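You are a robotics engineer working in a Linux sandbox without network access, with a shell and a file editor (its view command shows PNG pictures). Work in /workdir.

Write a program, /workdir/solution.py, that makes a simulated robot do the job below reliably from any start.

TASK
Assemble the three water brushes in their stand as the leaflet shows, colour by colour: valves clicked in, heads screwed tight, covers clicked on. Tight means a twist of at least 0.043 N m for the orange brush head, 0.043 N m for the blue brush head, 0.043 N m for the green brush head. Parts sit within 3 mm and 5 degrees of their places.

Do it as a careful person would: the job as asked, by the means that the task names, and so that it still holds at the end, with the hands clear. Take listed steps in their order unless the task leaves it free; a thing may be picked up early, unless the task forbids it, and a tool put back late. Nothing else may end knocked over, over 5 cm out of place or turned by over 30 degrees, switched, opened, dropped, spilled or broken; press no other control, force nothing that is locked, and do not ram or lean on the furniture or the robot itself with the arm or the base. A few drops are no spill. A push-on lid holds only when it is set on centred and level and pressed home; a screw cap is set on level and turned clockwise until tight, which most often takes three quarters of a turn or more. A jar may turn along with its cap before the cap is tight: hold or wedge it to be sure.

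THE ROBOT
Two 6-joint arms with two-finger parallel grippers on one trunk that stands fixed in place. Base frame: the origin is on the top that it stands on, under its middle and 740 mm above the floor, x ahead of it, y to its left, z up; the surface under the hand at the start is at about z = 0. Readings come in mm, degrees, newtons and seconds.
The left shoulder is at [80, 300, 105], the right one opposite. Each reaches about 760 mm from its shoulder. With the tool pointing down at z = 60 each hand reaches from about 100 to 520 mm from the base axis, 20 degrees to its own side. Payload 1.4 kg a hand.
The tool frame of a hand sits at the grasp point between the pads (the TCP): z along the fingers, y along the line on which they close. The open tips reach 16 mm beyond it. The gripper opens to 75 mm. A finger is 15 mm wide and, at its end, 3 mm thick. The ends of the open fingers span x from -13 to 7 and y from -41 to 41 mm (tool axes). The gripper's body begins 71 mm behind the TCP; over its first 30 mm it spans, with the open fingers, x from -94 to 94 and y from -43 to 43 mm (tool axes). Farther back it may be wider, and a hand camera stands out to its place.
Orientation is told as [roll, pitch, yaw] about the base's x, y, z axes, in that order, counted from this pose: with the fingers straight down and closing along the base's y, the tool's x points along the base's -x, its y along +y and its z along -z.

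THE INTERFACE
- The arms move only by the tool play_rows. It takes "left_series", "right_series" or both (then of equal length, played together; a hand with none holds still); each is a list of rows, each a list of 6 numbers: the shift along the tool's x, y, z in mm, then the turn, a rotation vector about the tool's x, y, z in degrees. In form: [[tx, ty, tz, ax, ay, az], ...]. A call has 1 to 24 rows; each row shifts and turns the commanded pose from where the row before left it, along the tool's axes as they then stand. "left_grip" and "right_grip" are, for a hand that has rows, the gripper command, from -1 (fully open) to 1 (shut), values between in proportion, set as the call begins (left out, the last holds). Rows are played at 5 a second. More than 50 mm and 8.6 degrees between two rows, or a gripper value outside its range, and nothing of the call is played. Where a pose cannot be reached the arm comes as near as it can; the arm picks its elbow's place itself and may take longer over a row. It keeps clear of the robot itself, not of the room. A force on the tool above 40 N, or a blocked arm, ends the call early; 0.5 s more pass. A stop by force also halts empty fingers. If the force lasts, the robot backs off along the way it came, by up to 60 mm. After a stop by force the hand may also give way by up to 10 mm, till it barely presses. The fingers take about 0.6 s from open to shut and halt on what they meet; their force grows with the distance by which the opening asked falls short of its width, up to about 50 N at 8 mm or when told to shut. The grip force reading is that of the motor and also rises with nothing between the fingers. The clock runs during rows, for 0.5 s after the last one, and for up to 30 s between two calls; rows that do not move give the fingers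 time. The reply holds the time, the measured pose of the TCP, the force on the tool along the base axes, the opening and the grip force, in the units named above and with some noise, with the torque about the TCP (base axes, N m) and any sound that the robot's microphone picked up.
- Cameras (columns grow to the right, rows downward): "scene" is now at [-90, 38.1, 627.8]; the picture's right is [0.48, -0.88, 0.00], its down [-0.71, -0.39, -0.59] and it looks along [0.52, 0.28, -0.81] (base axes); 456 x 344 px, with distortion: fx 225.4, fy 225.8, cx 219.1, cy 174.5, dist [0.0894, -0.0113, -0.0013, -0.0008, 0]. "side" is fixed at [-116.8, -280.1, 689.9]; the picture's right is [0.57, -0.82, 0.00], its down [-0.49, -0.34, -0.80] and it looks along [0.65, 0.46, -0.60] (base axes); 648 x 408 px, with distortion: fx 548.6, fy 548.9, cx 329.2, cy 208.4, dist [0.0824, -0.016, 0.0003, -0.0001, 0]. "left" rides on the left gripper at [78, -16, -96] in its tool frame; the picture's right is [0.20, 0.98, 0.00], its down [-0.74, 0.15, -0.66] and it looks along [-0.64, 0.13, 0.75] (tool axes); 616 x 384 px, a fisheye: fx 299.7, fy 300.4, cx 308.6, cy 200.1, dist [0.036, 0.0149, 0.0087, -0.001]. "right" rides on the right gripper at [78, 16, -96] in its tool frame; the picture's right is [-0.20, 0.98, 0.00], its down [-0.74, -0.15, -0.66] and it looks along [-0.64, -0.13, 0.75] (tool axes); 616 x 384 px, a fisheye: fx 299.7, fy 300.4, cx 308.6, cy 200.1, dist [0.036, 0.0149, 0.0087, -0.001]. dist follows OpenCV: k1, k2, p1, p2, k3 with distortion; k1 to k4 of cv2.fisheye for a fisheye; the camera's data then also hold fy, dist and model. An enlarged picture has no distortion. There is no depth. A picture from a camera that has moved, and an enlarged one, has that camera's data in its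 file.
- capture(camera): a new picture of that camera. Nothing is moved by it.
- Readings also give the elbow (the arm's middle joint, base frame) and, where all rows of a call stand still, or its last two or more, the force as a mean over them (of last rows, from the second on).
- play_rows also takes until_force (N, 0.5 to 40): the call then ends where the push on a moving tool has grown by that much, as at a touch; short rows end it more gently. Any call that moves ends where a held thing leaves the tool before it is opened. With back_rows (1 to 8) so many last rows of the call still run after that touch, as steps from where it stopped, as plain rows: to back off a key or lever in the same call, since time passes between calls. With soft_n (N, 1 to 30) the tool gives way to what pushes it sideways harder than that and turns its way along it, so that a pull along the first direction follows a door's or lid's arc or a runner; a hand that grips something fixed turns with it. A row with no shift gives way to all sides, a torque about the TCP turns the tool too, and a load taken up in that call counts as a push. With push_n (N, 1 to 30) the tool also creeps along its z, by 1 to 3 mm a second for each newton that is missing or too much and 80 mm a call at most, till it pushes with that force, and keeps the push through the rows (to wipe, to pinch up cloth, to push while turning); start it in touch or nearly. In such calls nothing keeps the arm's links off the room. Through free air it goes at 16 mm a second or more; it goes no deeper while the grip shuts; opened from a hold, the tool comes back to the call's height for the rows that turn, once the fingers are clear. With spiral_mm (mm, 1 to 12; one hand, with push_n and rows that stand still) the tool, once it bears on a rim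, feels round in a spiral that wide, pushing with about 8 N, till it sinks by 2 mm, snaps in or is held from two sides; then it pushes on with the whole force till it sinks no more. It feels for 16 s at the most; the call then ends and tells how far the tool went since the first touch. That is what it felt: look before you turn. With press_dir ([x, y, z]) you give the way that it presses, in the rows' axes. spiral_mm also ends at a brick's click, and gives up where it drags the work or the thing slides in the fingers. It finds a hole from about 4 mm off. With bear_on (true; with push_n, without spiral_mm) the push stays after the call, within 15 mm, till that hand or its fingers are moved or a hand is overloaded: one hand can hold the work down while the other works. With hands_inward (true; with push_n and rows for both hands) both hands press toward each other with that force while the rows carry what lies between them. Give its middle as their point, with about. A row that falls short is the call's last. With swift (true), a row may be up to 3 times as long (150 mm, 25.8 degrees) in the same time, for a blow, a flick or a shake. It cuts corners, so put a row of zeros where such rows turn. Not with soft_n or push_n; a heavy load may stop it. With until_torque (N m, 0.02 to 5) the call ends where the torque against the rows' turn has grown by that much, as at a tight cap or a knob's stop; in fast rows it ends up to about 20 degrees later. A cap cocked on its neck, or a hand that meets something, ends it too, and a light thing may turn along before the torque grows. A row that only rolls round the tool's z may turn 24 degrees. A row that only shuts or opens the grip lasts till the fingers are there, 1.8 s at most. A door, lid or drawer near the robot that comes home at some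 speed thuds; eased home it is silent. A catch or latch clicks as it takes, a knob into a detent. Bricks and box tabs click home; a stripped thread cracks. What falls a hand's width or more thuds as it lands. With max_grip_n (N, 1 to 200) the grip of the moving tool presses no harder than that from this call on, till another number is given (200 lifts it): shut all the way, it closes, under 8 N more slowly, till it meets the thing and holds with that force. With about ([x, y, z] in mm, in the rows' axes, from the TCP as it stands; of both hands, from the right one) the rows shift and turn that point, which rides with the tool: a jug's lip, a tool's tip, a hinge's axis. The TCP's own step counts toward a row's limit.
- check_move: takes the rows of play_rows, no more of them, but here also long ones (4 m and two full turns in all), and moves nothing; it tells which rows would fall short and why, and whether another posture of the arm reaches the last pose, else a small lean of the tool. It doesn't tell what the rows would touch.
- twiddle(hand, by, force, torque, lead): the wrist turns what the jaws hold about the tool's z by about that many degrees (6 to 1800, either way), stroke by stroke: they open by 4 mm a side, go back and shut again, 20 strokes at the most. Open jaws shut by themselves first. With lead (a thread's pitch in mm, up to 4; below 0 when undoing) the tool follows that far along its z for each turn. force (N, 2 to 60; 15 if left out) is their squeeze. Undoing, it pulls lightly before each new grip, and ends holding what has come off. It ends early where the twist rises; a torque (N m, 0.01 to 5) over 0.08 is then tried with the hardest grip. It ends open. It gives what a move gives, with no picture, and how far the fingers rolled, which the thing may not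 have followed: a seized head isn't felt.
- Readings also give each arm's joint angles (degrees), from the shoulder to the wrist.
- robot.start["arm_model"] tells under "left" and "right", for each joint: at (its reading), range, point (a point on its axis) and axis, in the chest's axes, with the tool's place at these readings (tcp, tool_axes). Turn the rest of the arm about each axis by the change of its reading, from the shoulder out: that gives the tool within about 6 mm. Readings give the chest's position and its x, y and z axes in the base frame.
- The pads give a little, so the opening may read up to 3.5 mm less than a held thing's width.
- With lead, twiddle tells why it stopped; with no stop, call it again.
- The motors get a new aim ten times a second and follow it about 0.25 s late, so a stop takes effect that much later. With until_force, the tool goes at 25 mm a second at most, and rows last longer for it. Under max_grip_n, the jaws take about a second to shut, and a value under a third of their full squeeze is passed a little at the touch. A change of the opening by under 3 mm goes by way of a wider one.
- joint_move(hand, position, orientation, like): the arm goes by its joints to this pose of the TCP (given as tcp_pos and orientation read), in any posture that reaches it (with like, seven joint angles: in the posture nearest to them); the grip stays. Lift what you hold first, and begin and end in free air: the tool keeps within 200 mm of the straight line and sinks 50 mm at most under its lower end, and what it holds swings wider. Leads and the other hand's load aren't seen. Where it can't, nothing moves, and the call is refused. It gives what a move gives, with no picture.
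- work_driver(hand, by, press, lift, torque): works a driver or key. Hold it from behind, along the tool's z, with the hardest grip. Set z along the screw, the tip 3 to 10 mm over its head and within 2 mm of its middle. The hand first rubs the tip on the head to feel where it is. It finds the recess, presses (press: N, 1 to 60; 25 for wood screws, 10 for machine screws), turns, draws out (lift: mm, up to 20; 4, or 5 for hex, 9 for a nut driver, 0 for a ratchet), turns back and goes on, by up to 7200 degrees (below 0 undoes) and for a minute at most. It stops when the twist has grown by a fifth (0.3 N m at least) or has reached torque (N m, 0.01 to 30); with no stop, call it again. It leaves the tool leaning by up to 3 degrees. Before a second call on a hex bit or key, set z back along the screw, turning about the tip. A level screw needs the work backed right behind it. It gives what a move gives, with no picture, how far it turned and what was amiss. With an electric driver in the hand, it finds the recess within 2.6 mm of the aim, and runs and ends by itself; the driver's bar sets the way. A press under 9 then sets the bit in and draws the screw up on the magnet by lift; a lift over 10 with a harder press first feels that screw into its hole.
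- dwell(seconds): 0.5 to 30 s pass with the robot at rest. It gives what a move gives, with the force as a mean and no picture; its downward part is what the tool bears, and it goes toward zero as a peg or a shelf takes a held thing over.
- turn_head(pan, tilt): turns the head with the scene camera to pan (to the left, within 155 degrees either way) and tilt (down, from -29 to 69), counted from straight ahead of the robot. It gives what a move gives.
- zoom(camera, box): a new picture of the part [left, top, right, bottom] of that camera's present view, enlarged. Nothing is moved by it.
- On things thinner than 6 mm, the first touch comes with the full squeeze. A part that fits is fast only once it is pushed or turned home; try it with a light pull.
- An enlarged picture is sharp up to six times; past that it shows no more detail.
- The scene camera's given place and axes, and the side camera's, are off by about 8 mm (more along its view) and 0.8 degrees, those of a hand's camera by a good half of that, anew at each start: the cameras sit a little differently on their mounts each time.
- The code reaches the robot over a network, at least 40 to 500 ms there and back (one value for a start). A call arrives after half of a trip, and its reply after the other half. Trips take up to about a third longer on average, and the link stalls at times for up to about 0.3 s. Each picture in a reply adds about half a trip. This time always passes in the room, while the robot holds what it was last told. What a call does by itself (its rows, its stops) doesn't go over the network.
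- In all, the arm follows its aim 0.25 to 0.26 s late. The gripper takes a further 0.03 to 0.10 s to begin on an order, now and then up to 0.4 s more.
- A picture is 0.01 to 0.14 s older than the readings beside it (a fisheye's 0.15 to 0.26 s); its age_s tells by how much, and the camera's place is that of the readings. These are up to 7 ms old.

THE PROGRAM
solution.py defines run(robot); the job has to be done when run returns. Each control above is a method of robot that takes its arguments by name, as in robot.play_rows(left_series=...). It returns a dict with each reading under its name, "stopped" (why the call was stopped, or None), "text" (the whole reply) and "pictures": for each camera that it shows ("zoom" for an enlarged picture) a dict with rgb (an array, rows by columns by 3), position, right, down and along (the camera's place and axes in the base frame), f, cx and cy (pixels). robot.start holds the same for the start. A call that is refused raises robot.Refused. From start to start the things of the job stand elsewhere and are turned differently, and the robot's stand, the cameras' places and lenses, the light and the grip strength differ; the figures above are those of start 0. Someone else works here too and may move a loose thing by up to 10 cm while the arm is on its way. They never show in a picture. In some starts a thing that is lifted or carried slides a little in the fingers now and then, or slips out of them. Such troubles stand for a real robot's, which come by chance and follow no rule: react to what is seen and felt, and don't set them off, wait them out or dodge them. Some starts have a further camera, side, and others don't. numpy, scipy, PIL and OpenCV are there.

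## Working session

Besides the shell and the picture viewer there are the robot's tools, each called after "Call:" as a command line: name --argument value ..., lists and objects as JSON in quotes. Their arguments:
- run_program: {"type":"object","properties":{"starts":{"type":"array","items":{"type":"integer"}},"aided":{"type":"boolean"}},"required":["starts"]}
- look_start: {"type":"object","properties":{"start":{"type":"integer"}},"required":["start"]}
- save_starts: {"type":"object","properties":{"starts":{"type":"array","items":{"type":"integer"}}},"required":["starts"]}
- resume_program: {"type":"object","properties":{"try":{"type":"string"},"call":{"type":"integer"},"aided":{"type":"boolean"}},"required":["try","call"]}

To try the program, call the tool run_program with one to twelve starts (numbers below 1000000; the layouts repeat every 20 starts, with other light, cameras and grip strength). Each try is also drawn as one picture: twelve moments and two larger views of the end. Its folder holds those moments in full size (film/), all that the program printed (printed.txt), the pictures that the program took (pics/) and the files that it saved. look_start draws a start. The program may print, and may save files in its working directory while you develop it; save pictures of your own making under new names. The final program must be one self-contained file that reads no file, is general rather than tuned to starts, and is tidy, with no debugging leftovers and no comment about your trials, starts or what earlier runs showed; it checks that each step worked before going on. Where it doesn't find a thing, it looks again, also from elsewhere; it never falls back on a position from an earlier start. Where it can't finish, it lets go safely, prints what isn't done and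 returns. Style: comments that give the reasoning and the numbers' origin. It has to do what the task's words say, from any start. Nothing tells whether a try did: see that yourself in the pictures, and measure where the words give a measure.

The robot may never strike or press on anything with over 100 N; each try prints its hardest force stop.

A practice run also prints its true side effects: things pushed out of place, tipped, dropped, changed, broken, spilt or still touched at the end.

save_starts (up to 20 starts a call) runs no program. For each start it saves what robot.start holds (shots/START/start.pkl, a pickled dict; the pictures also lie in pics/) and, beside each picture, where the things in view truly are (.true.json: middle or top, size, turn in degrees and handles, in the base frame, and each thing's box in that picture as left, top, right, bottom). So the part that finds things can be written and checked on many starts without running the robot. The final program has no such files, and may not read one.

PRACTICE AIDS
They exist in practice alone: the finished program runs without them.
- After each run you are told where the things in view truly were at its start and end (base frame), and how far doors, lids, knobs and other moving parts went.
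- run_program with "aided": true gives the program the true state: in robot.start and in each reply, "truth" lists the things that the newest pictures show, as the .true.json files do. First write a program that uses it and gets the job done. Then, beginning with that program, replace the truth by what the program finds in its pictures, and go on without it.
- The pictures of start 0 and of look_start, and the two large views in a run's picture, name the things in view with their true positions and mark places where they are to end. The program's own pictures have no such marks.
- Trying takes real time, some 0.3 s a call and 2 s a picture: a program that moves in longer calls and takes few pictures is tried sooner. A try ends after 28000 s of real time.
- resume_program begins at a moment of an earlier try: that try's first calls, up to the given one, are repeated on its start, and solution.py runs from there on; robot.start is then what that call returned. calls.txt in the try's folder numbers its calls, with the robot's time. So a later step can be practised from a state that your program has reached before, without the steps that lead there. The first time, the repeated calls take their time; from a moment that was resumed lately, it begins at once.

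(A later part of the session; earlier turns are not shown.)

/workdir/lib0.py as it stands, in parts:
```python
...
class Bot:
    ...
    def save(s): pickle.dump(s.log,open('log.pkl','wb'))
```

View /workdir/v/b.png

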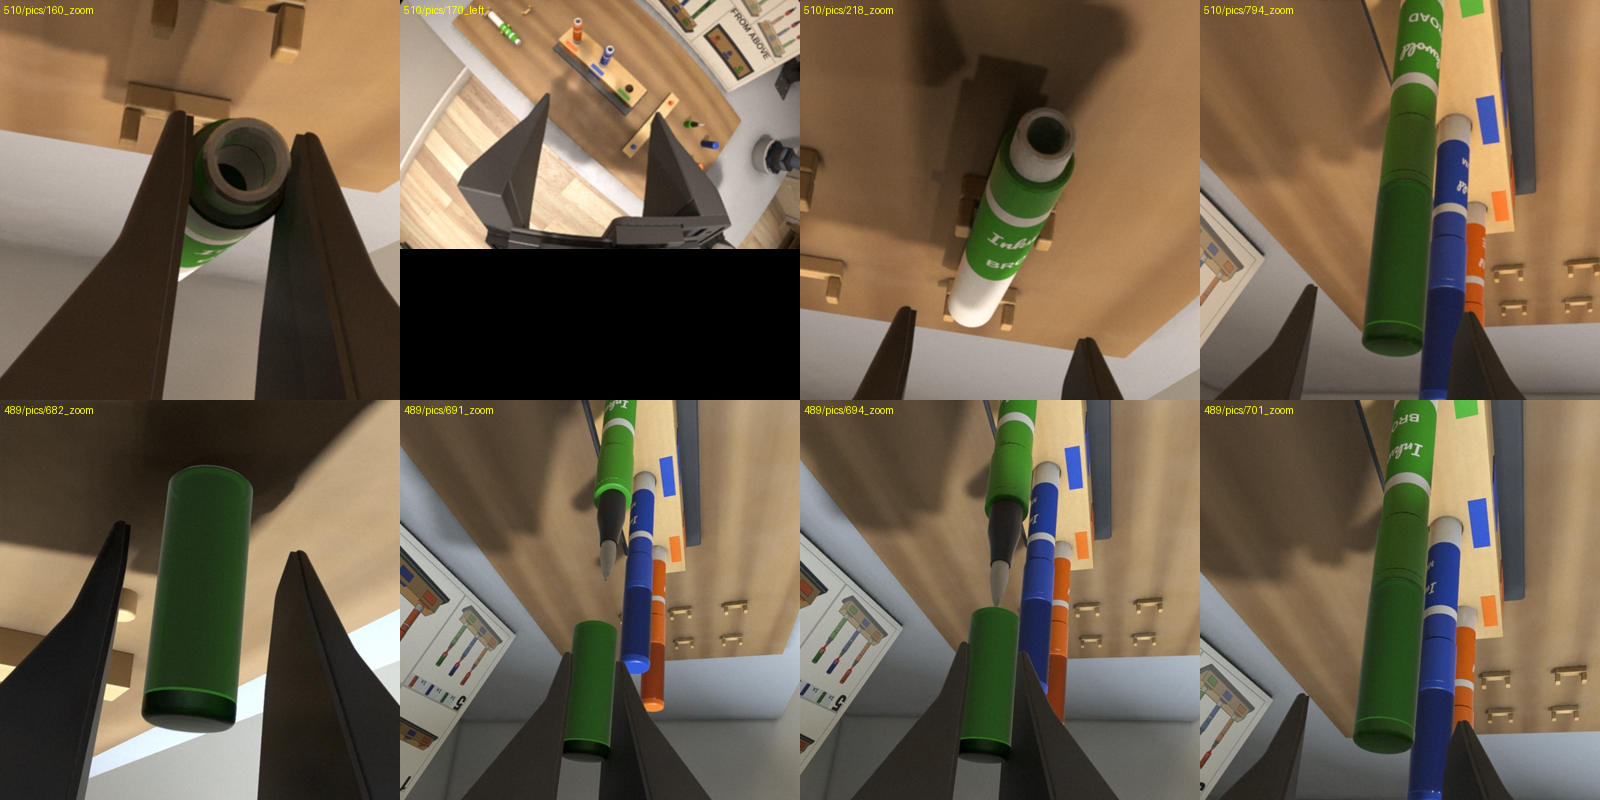

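Call:
run_program --starts '[594,615,636,657,678,699,720,741,762,783]'

```text
start 594: the program ran to its end; ended at 1790 s after 663 calls; force stops 0; side effects: none; picture: runs/069_start594/film.png
truly, at the start (base frame, mm): orange brush barrel middle [721.0, 189.0, 22.0], turned 90.0 degrees; blue brush barrel middle [721.0, 129.0, 22.0], turned 90.0 degrees; green brush barrel middle [721.0, 249.0, 22.0], turned 90.0 degrees; orange brush valve middle [335.0, 130.0, 22.0], turned 180.0 degrees; orange brush head middle [270.0, 250.0, 39.0], turned 180.0 degrees; orange bristle cover middle [205.0, 190.0, 33.0], turned 180.0 degrees; blue brush valve middle [335.0, 250.0, 22.0], turned 180.0 degrees; blue brush head middle [270.0, 190.0, 40.0], turned 180.0 degrees; blue bristle cover middle [205.0, 130.0, 33.0], turned 180.0 degrees; green brush valve middle [335.0, 190.0, 22.0], turned 180.0 degrees; green brush head middle [270.0, 130.0, 42.0], turned 180.0 degrees; green bristle cover middle [205.0, 250.0, 33.0], turned 180.0 degrees; water brush leaflet middle [408.0, -147.0, 133.0], turned 174.0 degrees; water brush stand middle [485.0, 180.0, 29.0], turned 180.0 degrees; brush project board middle [485.0, 160.0, 12.0], turned 180.0 degrees
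truly, at the end (base frame, mm): orange brush barrel middle [550.0, 180.0, 69.0], turned -82.0 degrees; blue brush barrel middle [485.0, 180.0, 69.0], turned -61.0 degrees; green brush barrel middle [420.0, 180.0, 69.0], turned -126.0 degrees; orange brush valve middle [550.0, 180.0, 121.0], turned -140.0 degrees; orange brush head middle [550.0, 180.0, 143.0], turned 171.0 degrees; orange bristle cover middle [550.0, 180.0, 161.0], turned -124.0 degrees; blue brush valve middle [485.0, 180.0, 121.0], turned -164.0 degrees; blue brush head middle [485.0, 180.0, 144.0], turned -158.0 degrees; blue bristle cover middle [485.0, 180.0, 161.0], turned -164.0 degrees; green brush valve middle [420.0, 180.0, 121.0], turned 128.0 degrees; green brush head middle [420.0, 180.0, 146.0], turned 147.0 degrees; green bristle cover middle [420.0, 180.0, 161.0], turned 143.0 degrees; water brush leaflet middle [408.0, -147.0, 133.0], turned 174.0 degrees; water brush stand middle [485.0, 180.0, 29.0], turned 180.0 degrees; brush project board middle [485.0, 160.0, 12.0], turned 180.0 degrees
All three brushes are assembled.

start 615: the program ran to its end; ended at 1784 s after 693 calls; force stops 0; side effects: none; picture: runs/069_start615/film.png
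truly, at the start (base frame, mm): orange brush barrel middle [721.0, 189.0, 22.0], turned 90.0 degrees; blue brush barrel middle [721.0, 129.0, 22.0], turned 90.0 degrees; green brush barrel middle [721.0, 249.0, 22.0], turned 90.0 degrees; orange brush valve middle [335.0, 130.0, 22.0], turned 180.0 degrees; orange brush head middle [270.0, 250.0, 39.0], turned 180.0 degrees; orange bristle cover middle [205.0, 190.0, 33.0], turned 180.0 degrees; blue brush valve middle [335.0, 250.0, 22.0], turned 180.0 degrees; blue brush head middle [270.0, 190.0, 40.0], turned 180.0 degrees; blue bristle cover middle [205.0, 130.0, 33.0], turned 180.0 degrees; green brush valve middle [335.0, 190.0, 22.0], turned 180.0 degrees; green brush head middle [270.0, 130.0, 42.0], turned 180.0 degrees; green bristle cover middle [205.0, 250.0, 33.0], turned 180.0 degrees; water brush stand middle [485.0, 180.0, 29.0], turned 180.0 degrees; brush project board middle [485.0, 160.0, 12.0], turned 180.0 degrees; water brush leaflet middle [560.0, -143.0, 133.0], turned 179.0 degrees
truly, at the end (base frame, mm): orange brush barrel middle [550.0, 179.0, 69.0], turned -63.0 degrees; blue brush barrel middle [485.0, 180.0, 69.0], turned -53.0 degrees; green brush barrel middle [420.0, 180.0, 69.0], turned -131.0 degrees; orange brush valve middle [550.0, 179.0, 121.0], turned -23.0 degrees; orange brush head middle [550.0, 179.0, 143.0], turned -77.0 degrees; orange bristle cover middle [550.0, 179.0, 161.0], turned -125.0 degrees; blue brush valve middle [485.0, 180.0, 121.0], turned -141.0 degrees; blue brush head middle [485.0, 180.0, 144.0], turned -149.0 degrees; blue bristle cover middle [485.0, 180.0, 161.0], turned -165.0 degrees; green brush valve middle [420.0, 180.0, 121.0],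 turned 124.0 degrees; green brush head middle [420.0, 180.0, 146.0], turned 142.0 degrees; green bristle cover middle [420.0, 180.0, 161.0], turned 142.0 degrees; water brush leaflet middle [560.0, -143.0, 133.0], turned 179.0 degrees; water brush stand middle [485.0, 180.0, 29.0], turned 180.0 degrees; brush project board middle [485.0, 160.0, 12.0], turned 180.0 degrees
orange barrel: the arm stopped (stopped in row 9 (left hand): the held thing left the tool; the commanded pose is now the measured one)
All three brushes are assembled.

start 636: the program ran to its end; ended at 1725 s after 635 calls; force stops 0; side effects: none; picture: runs/069_start636/film.png
truly, at the start (base frame, mm): orange brush barrel middle [721.0, 189.0, 22.0], turned 90.0 degrees; blue brush barrel middle [721.0, 129.0, 22.0], turned 90.0 degrees; green brush barrel middle [721.0, 249.0, 22.0], turned 90.0 degrees; orange brush valve middle [335.0, 130.0, 22.0], turned 180.0 degrees; orange brush head middle [270.0, 250.0, 39.0], turned 180.0 degrees; orange bristle cover middle [205.0, 190.0, 33.0], turned 180.0 degrees; blue brush valve middle [335.0, 250.0, 22.0], turned 180.0 degrees; blue brush head middle [270.0, 190.0, 40.0], turned 180.0 degrees; blue bristle cover middle [205.0, 130.0, 33.0], turned 180.0 degrees; green brush valve middle [335.0, 190.0, 22.0], turned 180.0 degrees; green brush head middle [270.0, 130.0, 42.0], turned 180.0 degrees; green bristle cover middle [205.0, 250.0, 33.0], turned 180.0 degrees; water brush stand middle [485.0, 180.0, 29.0], turned 180.0 degrees; brush project board middle [485.0, 160.0, 12.0], turned 180.0 degrees; water brush leaflet middle [561.0, -148.0, 133.0], turned -175.0 degrees
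truly, at the end (base frame, mm): orange brush barrel middle [550.0, 181.0, 69.0], turned 153.0 degrees; blue brush barrel middle [485.0, 180.0, 69.0], turned -51.0 degrees; green brush barrel middle [420.0, 180.0, 69.0], turned 20.0 degrees; orange brush valve middle [550.0, 181.0, 121.0], turned -27.0 degrees; orange brush head middle [550.0, 181.0, 143.0], turned -74.0 degrees; orange bristle cover middle [550.0, 181.0, 161.0], turned -127.0 degrees; blue brush valve middle [485.0, 180.0, 121.0], turned -145.0 degrees; blue brush head middle [485.0, 180.0, 144.0], turned -149.0 degrees; blue bristle cover middle [485.0, 180.0, 161.0], turned -165.0 degrees; green brush valve middle [420.0, 180.0, 121.0], turned -85.0 degrees; green brush head middle [420.0, 180.0, 146.0], turned -69.0 degrees; green bristle cover middle [420.0, 180.0, 161.0], turned 141.0 degrees; water brush leaflet middle [561.0, -148.0, 133.0], turned -175.0 degrees; water brush stand middle [485.0, 180.0, 29.0], turned 180.0 degrees; brush project board middle [485.0, 160.0, 12.0], turned 180.0 degrees
All three brushes are assembled.

start 657: the program ran to its end; ended at 1572 s after 623 calls; force stops 0; side effects: none; picture: runs/069_start657/film.png
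truly, at the start (base frame, mm): orange brush barrel middle [721.0, 189.0, 22.0], turned 90.0 degrees; blue brush barrel middle [721.0, 129.0, 22.0], turned 90.0 degrees; green brush barrel middle [721.0, 249.0, 22.0], turned 90.0 degrees; orange brush valve middle [335.0, 130.0, 22.0], turned 180.0 degrees; orange brush head middle [270.0, 250.0, 39.0], turned 180.0 degrees; orange bristle cover middle [205.0, 190.0, 33.0], turned 180.0 degrees; blue brush valve middle [335.0, 250.0, 22.0], turned 180.0 degrees; blue brush head middle [270.0, 190.0, 40.0], turned 180.0 degrees; blue bristle cover middle [205.0, 130.0, 33.0], turned 180.0 degrees; green brush valve middle [335.0, 190.0, 22.0], turned 180.0 degrees; green brush head middle [270.0, 130.0, 42.0], turned 180.0 degrees; green bristle cover middle [205.0, 250.0, 33.0], turned 180.0 degrees; water brush stand middle [485.0, 180.0, 29.0], turned 180.0 degrees; brush project board middle [485.0, 160.0, 12.0], turned 180.0 degrees; water brush leaflet middle [530.0, -150.0, 133.0], turned 175.0 degrees
truly, at the end (base frame, mm): orange brush barrel middle [550.0, 180.0, 69.0], turned 149.0 degrees; blue brush barrel middle [485.0, 180.0, 69.0], turned -76.0 degrees; green brush barrel middle [420.0, 180.0, 69.0], turned 20.0 degrees; orange brush valve middle [550.0, 180.0, 121.0], turned -27.0 degrees; orange brush head middle [550.0, 180.0, 143.0], turned -76.0 degrees; orange bristle cover middle [550.0, 180.0, 161.0], turned -125.0 degrees; blue brush valve middle [485.0, 180.0, 121.0], turned -164.0 degrees; blue brush head middle [485.0, 180.0, 144.0], turned -156.0 degrees; blue bristle cover middle [485.0, 180.0, 161.0], turned -168.0 degrees; green brush valve middle [420.0, 180.0, 121.0], turned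 -84.0 degrees; green brush head middle [420.0, 180.0, 146.0], turned -68.0 degrees; green bristle cover middle [420.0, 180.0, 161.0], turned 140.0 degrees; water brush leaflet middle [530.0, -150.0, 133.0], turned 175.0 degrees; water brush stand middle [485.0, 180.0, 29.0], turned 180.0 degrees; brush project board middle [485.0, 160.0, 12.0], turned 180.0 degrees
All three brushes are assembled.

start 678: the program ran to its end; ended at 1566 s after 615 calls; force stops 0; side effects: none; picture: runs/069_start678/film.png
truly, at the start (base frame, mm): orange brush barrel middle [721.0, 189.0, 22.0], turned 90.0 degrees; blue brush barrel middle [721.0, 129.0, 22.0], turned 90.0 degrees; green brush barrel middle [721.0, 249.0, 22.0], turned 90.0 degrees; orange brush valve middle [335.0, 130.0, 22.0], turned 180.0 degrees; orange brush head middle [270.0, 250.0, 39.0], turned 180.0 degrees; orange bristle cover middle [205.0, 190.0, 33.0], turned 180.0 degrees; blue brush valve middle [335.0, 250.0, 22.0], turned 180.0 degrees; blue brush head middle [270.0, 190.0, 40.0], turned 180.0 degrees; blue bristle cover middle [205.0, 130.0, 33.0], turned 180.0 degrees; green brush valve middle [335.0, 190.0, 22.0], turned 180.0 degrees; green brush head middle [270.0, 130.0, 42.0], turned 180.0 degrees; green bristle cover middle [205.0, 250.0, 33.0], turned 180.0 degrees; water brush stand middle [485.0, 180.0, 29.0], turned 180.0 degrees; water brush leaflet middle [408.0, -138.0, 133.0], turned 176.0 degrees; brush project board middle [485.0, 160.0, 12.0], turned 180.0 degrees
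truly, at the end (base frame, mm): orange brush barrel middle [549.0, 180.0, 69.0], turned 153.0 degrees; blue brush barrel middle [485.0, 180.0, 69.0], turned -56.0 degrees; green brush barrel middle [420.0, 180.0, 69.0], turned 11.0 degrees; orange brush valve middle [549.0, 180.0, 121.0], turned -30.0 degrees; orange brush head middle [549.0, 180.0, 143.0], turned -77.0 degrees; orange bristle cover middle [549.0, 180.0, 161.0], turned -123.0 degrees; blue brush valve middle [485.0, 180.0, 121.0], turned -149.0 degrees; blue brush head middle [485.0, 180.0, 144.0], turned -153.0 degrees; blue bristle cover middle [485.0, 180.0, 161.0], turned -164.0 degrees; green brush valve middle [420.0, 180.0, 121.0], turned -87.0 degrees; green brush head middle [420.0, 180.0, 146.0], turned -70.0 degrees; green bristle cover middle [420.0, 180.0, 161.0], turned 141.0 degrees; water brush leaflet middle [408.0, -138.0, 133.0], turned 176.0 degrees; water brush stand middle [485.0, 180.0, 29.0], turned 180.0 degrees; brush project board middle [485.0, 160.0, 12.0], turned 180.0 degrees
All three brushes are assembled.

start 699: the program ran to its end; ended at 1775 s after 627 calls; force stops 0; side effects: none; picture: runs/069_start699/film.png
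truly, at the start (base frame, mm): orange brush barrel middle [721.0, 189.0, 22.0], turned 90.0 degrees; blue brush barrel middle [721.0, 129.0, 22.0], turned 90.0 degrees; green brush barrel middle [721.0, 249.0, 22.0], turned 90.0 degrees; orange brush valve middle [335.0, 130.0, 22.0], turned 180.0 degrees; orange brush head middle [270.0, 250.0, 39.0], turned 180.0 degrees; orange bristle cover middle [205.0, 190.0, 33.0], turned 180.0 degrees; blue brush valve middle [335.0, 250.0, 22.0], turned 180.0 degrees; blue brush head middle [270.0, 190.0, 40.0], turned 180.0 degrees; blue bristle cover middle [205.0, 130.0, 33.0], turned 180.0 degrees; green brush valve middle [335.0, 190.0, 22.0], turned 180.0 degrees; green brush head middle [270.0, 130.0, 42.0], turned 180.0 degrees; green bristle cover middle [205.0, 250.0, 33.0], turned 180.0 degrees; water brush stand middle [485.0, 180.0, 29.0], turned 180.0 degrees; brush project board middle [485.0, 160.0, 12.0], turned 180.0 degrees; water brush leaflet middle [495.0, -136.0, 133.0], turned -178.0 degrees
truly, at the end (base frame, mm): orange brush barrel middle [550.0, 180.0, 69.0], turned 150.0 degrees; blue brush barrel middle [485.0, 180.0, 69.0], turned -96.0 degrees; green brush barrel middle [420.0, 180.0, 69.0], turned -52.0 degrees; orange brush valve middle [550.0, 180.0, 121.0], turned -27.0 degrees; orange brush head middle [550.0, 180.0, 143.0], turned -76.0 degrees; orange bristle cover middle [550.0, 180.0, 161.0], turned -125.0 degrees; blue brush valve middle [485.0, 180.0, 121.0], turned 160.0 degrees; blue brush head middle [485.0, 180.0, 144.0], turned 167.0 degrees; blue bristle cover middle [485.0, 180.0, 161.0], turned -166.0 degrees; green brush valve middle [420.0, 180.0, 121.0], turned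 -150.0 degrees; green brush head middle [420.0, 180.0, 146.0], turned -144.0 degrees; green bristle cover middle [420.0, 180.0, 161.0], turned 142.0 degrees; water brush leaflet middle [495.0, -136.0, 133.0], turned -178.0 degrees; water brush stand middle [485.0, 180.0, 29.0], turned 180.0 degrees; brush project board middle [485.0, 160.0, 12.0], turned 180.0 degrees
All three brushes are assembled.

start 720: the program ran to its end; ended at 1609 s after 632 calls; force stops 0; side effects: none; picture: runs/069_start720/film.png
truly, at the start (base frame, mm): orange brush barrel middle [721.0, 189.0, 22.0], turned 90.0 degrees; blue brush barrel middle [721.0, 129.0, 22.0], turned 90.0 degrees; green brush barrel middle [721.0, 249.0, 22.0], turned 90.0 degrees; orange brush valve middle [335.0, 130.0, 22.0], turned 180.0 degrees; orange brush head middle [270.0, 250.0, 39.0], turned 180.0 degrees; orange bristle cover middle [205.0, 190.0, 33.0], turned 180.0 degrees; blue brush valve middle [335.0, 250.0, 22.0], turned 180.0 degrees; blue brush head middle [270.0, 190.0, 40.0], turned 180.0 degrees; blue bristle cover middle [205.0, 130.0, 33.0], turned 180.0 degrees; green brush valve middle [335.0, 190.0, 22.0], turned 180.0 degrees; green brush head middle [270.0, 130.0, 42.0], turned 180.0 degrees; green bristle cover middle [205.0, 250.0, 33.0], turned 180.0 degrees; water brush stand middle [485.0, 180.0, 29.0], turned 180.0 degrees; brush project board middle [485.0, 160.0, 12.0], turned 180.0 degrees; water brush leaflet middle [538.0, -149.0, 133.0], turned 178.0 degrees
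truly, at the end (base frame, mm): orange brush barrel middle [550.0, 180.0, 69.0], turned 155.0 degrees; blue brush barrel middle [485.0, 181.0, 69.0], turned -63.0 degrees; green brush barrel middle [420.0, 180.0, 69.0], turned -4.0 degrees; orange brush valve middle [550.0, 180.0, 121.0], turned -25.0 degrees; orange brush head middle [550.0, 180.0, 143.0], turned -73.0 degrees; orange bristle cover middle [550.0, 180.0, 161.0], turned -127.0 degrees; blue brush valve middle [485.0, 181.0, 121.0], turned -165.0 degrees; blue brush head middle [485.0, 181.0, 144.0], turned -160.0 degrees; blue bristle cover middle [485.0, 181.0, 161.0], turned -173.0 degrees; green brush valve middle [420.0, 180.0, 121.0], turned -93.0 degrees; green brush head middle [420.0, 180.0, 146.0], turned -77.0 degrees; green bristle cover middle [420.0, 180.0, 161.0], turned 141.0 degrees; water brush leaflet middle [538.0, -149.0, 133.0], turned 178.0 degrees; water brush stand middle [485.0, 180.0, 29.0], turned 180.0 degrees; brush project board middle [485.0, 160.0, 12.0], turned 180.0 degrees
All three brushes are assembled.

start 741: the program ran to its end; ended at 1838 s after 683 calls; force stops 0; side effects: none; picture: runs/069_start741/film.png
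truly, at the start (base frame, mm): orange brush barrel middle [721.0, 189.0, 22.0], turned 90.0 degrees; blue brush barrel middle [721.0, 129.0, 22.0], turned 90.0 degrees; green brush barrel middle [721.0, 249.0, 22.0], turned 90.0 degrees; orange brush valve middle [335.0, 130.0, 22.0], turned 180.0 degrees; orange brush head middle [270.0, 250.0, 39.0], turned 180.0 degrees; orange bristle cover middle [205.0, 190.0, 33.0], turned 180.0 degrees; blue brush valve middle [335.0, 250.0, 22.0], turned 180.0 degrees; blue brush head middle [270.0, 190.0, 40.0], turned 180.0 degrees; blue bristle cover middle [205.0, 130.0, 33.0], turned 180.0 degrees; green brush valve middle [335.0, 190.0, 22.0], turned 180.0 degrees; green brush head middle [270.0, 130.0, 42.0], turned 180.0 degrees; green bristle cover middle [205.0, 250.0, 33.0], turned 180.0 degrees; water brush stand middle [485.0, 180.0, 29.0], turned 180.0 degrees; brush project board middle [485.0, 160.0, 12.0], turned 180.0 degrees; water brush leaflet middle [531.0, -145.0, 133.0], turned -177.0 degrees
truly, at the end (base frame, mm): orange brush barrel middle [549.0, 180.0, 69.0], turned -36.0 degrees; blue brush barrel middle [485.0, 180.0, 69.0], turned -99.0 degrees; green brush barrel middle [420.0, 180.0, 69.0], turned -47.0 degrees; orange brush valve middle [549.0, 180.0, 121.0], turned -132.0 degrees; orange brush head middle [549.0, 180.0, 143.0], turned -131.0 degrees; orange bristle cover middle [549.0, 180.0, 161.0], turned -125.0 degrees; blue brush valve middle [485.0, 180.0, 121.0], turned 167.0 degrees; blue brush head middle [485.0, 180.0, 144.0], turned 164.0 degrees; blue bristle cover middle [485.0, 180.0, 161.0], turned -166.0 degrees; green brush valve middle [420.0, 180.0, 121.0],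 turned -152.0 degrees; green brush head middle [420.0, 180.0, 146.0], turned -135.0 degrees; green bristle cover middle [420.0, 180.0, 161.0], turned 141.0 degrees; water brush leaflet middle [531.0, -145.0, 133.0], turned -177.0 degrees; water brush stand middle [485.0, 180.0, 29.0], turned 180.0 degrees; brush project board middle [485.0, 160.0, 12.0], turned 180.0 degrees
All three brushes are assembled.

start 762: the program ran to its end; ended at 1570 s after 627 calls; force stops 0; side effects: none; picture: runs/069_start762/film.png
truly, at the start (base frame, mm): orange brush barrel middle [721.0, 189.0, 22.0], turned 90.0 degrees; blue brush barrel middle [721.0, 129.0, 22.0], turned 90.0 degrees; green brush barrel middle [721.0, 249.0, 22.0], turned 90.0 degrees; orange brush valve middle [335.0, 130.0, 22.0], turned 180.0 degrees; orange brush head middle [270.0, 250.0, 39.0], turned 180.0 degrees; orange bristle cover middle [205.0, 190.0, 33.0], turned 180.0 degrees; blue brush valve middle [335.0, 250.0, 22.0], turned 180.0 degrees; blue brush head middle [270.0, 190.0, 40.0], turned 180.0 degrees; blue bristle cover middle [205.0, 130.0, 33.0], turned 180.0 degrees; green brush valve middle [335.0, 190.0, 22.0], turned 180.0 degrees; green brush head middle [270.0, 130.0, 42.0], turned 180.0 degrees; green bristle cover middle [205.0, 250.0, 33.0], turned 180.0 degrees; water brush stand middle [485.0, 180.0, 29.0], turned 180.0 degrees; water brush leaflet middle [465.0, -142.0, 133.0], turned -177.0 degrees; brush project board middle [485.0, 160.0, 12.0], turned 180.0 degrees
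truly, at the end (base frame, mm): orange brush barrel middle [550.0, 179.0, 69.0], turned 153.0 degrees; blue brush barrel middle [485.0, 180.0, 69.0], turned -54.0 degrees; green brush barrel middle [420.0, 180.0, 69.0], turned -132.0 degrees; orange brush valve middle [550.0, 179.0, 121.0], turned -32.0 degrees; orange brush head middle [550.0, 179.0, 143.0], turned -81.0 degrees; orange bristle cover middle [550.0, 179.0, 161.0], turned -126.0 degrees; blue brush valve middle [485.0, 180.0, 121.0], turned -157.0 degrees; blue brush head middle [485.0, 180.0, 144.0], turned -151.0 degrees; blue bristle cover middle [485.0, 180.0, 161.0], turned -164.0 degrees; green brush valve middle [420.0, 180.0, 121.0], turned 127.0 degrees; green brush head middle [420.0, 180.0, 146.0], turned 133.0 degrees; green bristle cover middle [420.0, 180.0, 161.0], turned 141.0 degrees; water brush leaflet middle [465.0, -142.0, 133.0], turned -177.0 degrees; water brush stand middle [485.0, 180.0, 29.0], turned 180.0 degrees; brush project board middle [485.0, 160.0, 12.0], turned 180.0 degrees
All three brushes are assembled.

start 783: the program ran to its end; ended at 1766 s after 665 calls; force stops 0; side effects: none; picture: runs/069_start783/film.png
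truly, at the start (base frame, mm): orange brush barrel middle [721.0, 189.0, 22.0], turned 90.0 degrees; blue brush barrel middle [721.0, 129.0, 22.0], turned 90.0 degrees; green brush barrel middle [721.0, 249.0, 22.0], turned 90.0 degrees; orange brush valve middle [335.0, 130.0, 22.0], turned 180.0 degrees; orange brush head middle [270.0, 250.0, 39.0], turned 180.0 degrees; orange bristle cover middle [205.0, 190.0, 33.0], turned 180.0 degrees; blue brush valve middle [335.0, 250.0, 22.0], turned 180.0 degrees; blue brush head middle [270.0, 190.0, 40.0], turned 180.0 degrees; blue bristle cover middle [205.0, 130.0, 33.0], turned 180.0 degrees; green brush valve middle [335.0, 190.0, 22.0], turned 180.0 degrees; green brush head middle [270.0, 130.0, 42.0], turned 180.0 degrees; green bristle cover middle [205.0, 250.0, 33.0], turned 180.0 degrees; water brush stand middle [485.0, 180.0, 29.0], turned 180.0 degrees; water brush leaflet middle [380.0, -130.0, 133.0], turned -175.0 degrees; brush project board middle [485.0, 160.0, 12.0], turned 180.0 degrees
truly, at the end (base frame, mm): orange brush barrel middle [550.0, 180.0, 69.0], turned 151.0 degrees; blue brush barrel middle [485.0, 180.0, 69.0], turned -54.0 degrees; green brush barrel middle [420.0, 180.0, 69.0], turned -130.0 degrees; orange brush valve middle [550.0, 180.0, 121.0], turned -21.0 degrees; orange brush head middle [550.0, 180.0, 143.0], turned -69.0 degrees; orange bristle cover middle [550.0, 180.0, 161.0], turned -126.0 degrees; blue brush valve middle [485.0, 180.0, 121.0], turned -158.0 degrees; blue brush head middle [485.0, 180.0, 144.0], turned -150.0 degrees; blue bristle cover middle [485.0, 180.0, 161.0], turned -164.0 degrees; green brush valve middle [420.0, 180.0, 121.0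], turned 122.0 degrees; green brush head middle [420.0, 180.0, 146.0], turned 141.0 degrees; green bristle cover middle [420.0, 180.0, 161.0], turned 142.0 degrees; water brush leaflet middle [380.0, -130.0, 133.0], turned -175.0 degrees; water brush stand middle [485.0, 180.0, 29.0], turned 180.0 degrees; brush project board middle [485.0, 160.0, 12.0], turned 180.0 degrees
All three brushes are assembled.
```

```bash
cd /workdir; md5sum solution.py final_a.py runs/069_start783/solution.py runs/068_start384/solution.py; for d in runs/068_* runs/069_*; do echo -n "$(grep -c joint_move $d/calls.txt) "; done; echo; python3 - <<'E'
from PIL import Image, ImageDraw
import glob
W=Image.new('RGB',(1680,960))
ds=sorted(glob.glob('runs/068_*')+glob.glob('runs/069_*'))
fs=[(d[9:],sorted(glob.glob(d+'/pics/*_zoom.png'))[-1]) for d in ds]
ls=[f for f in sorted(glob.glob('runs/069_start615/pics/*_left.png')) if int(f.split('/')[-1][:3])>75]
fs+=[('615 after slip '+f.split('/')[-1],f) for f in ls[:1]]
for k,(n,f) in enumerate(fs):
    i=Image.open(f).convert('RGB'); i.thumbnail((240,240) if k<20 else (400,240)); ImageDraw.Draw(i).text((4,4),n,fill=(255,255,0)); W.paste(i,((k%7)*240,(k//7)*240) if k<20 else (0,720))
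W.save('v/b.png')
E
```

```text
c49416b586f959b2744ea2876c568a6e  solution.py
c49416b586f959b2744ea2876c568a6e  final_a.py
c49416b586f959b2744ea2876c568a6e  runs/069_start783/solution.py
c49416b586f959b2744ea2876c568a6e  runs/068_start384/solution.py
3 3 4 3 3 3 5 3 3 3 3 5 3 3 3 3 3 3 3 3 
```

View /workdir/v/b.png

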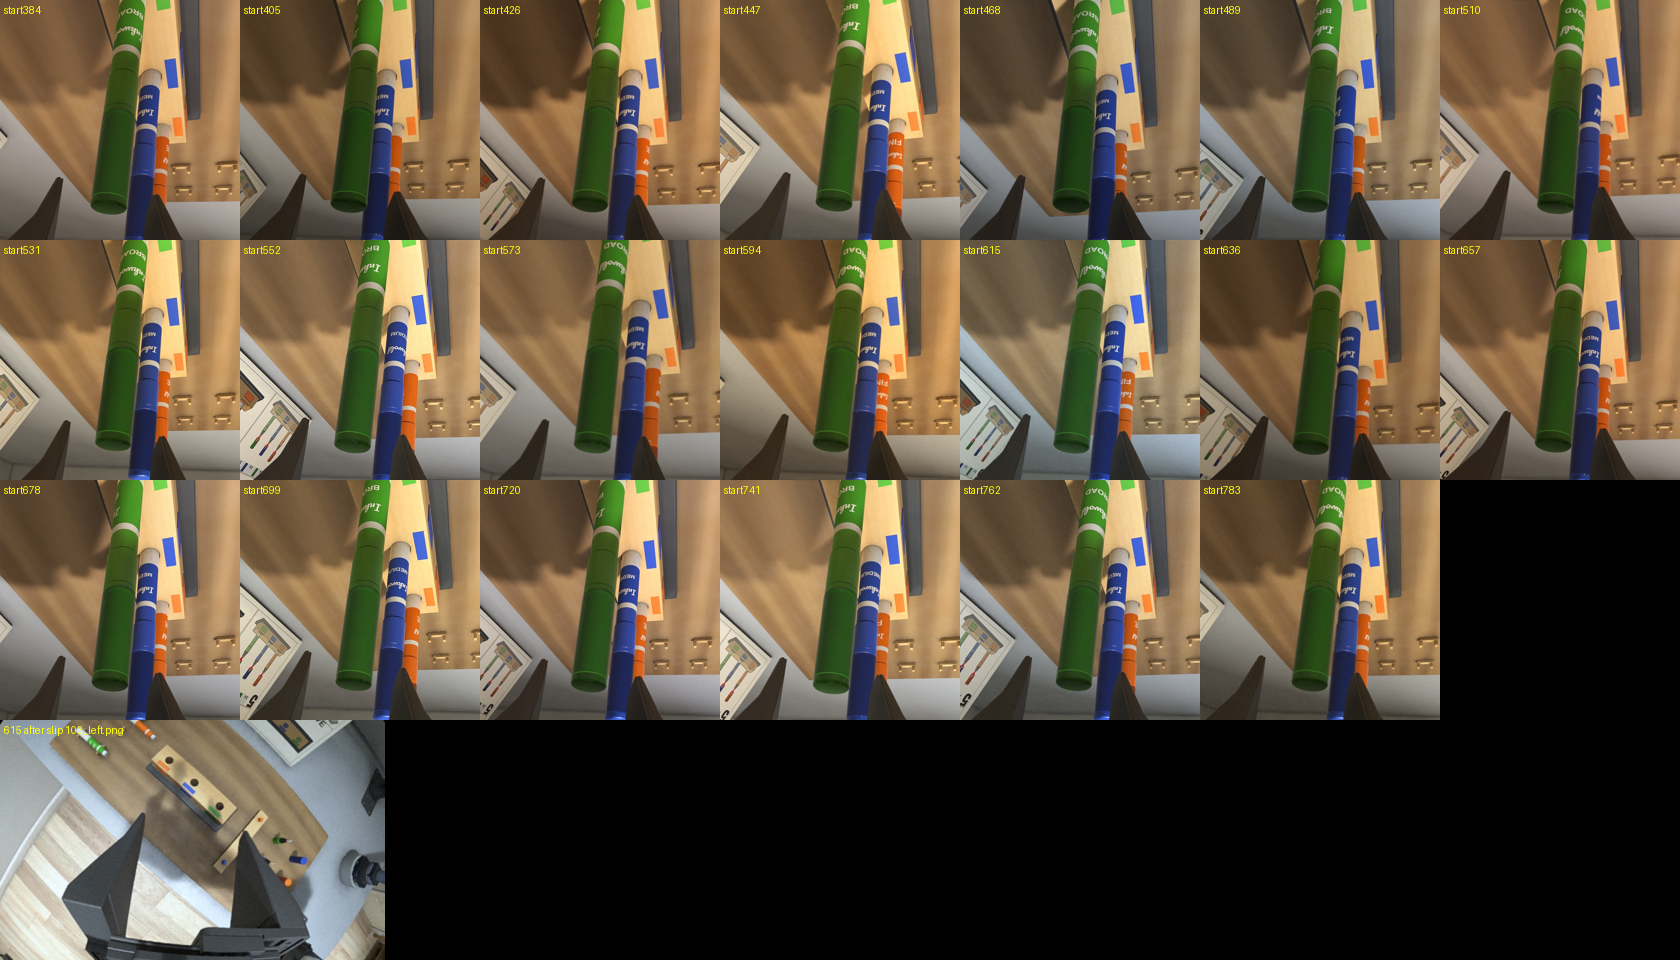

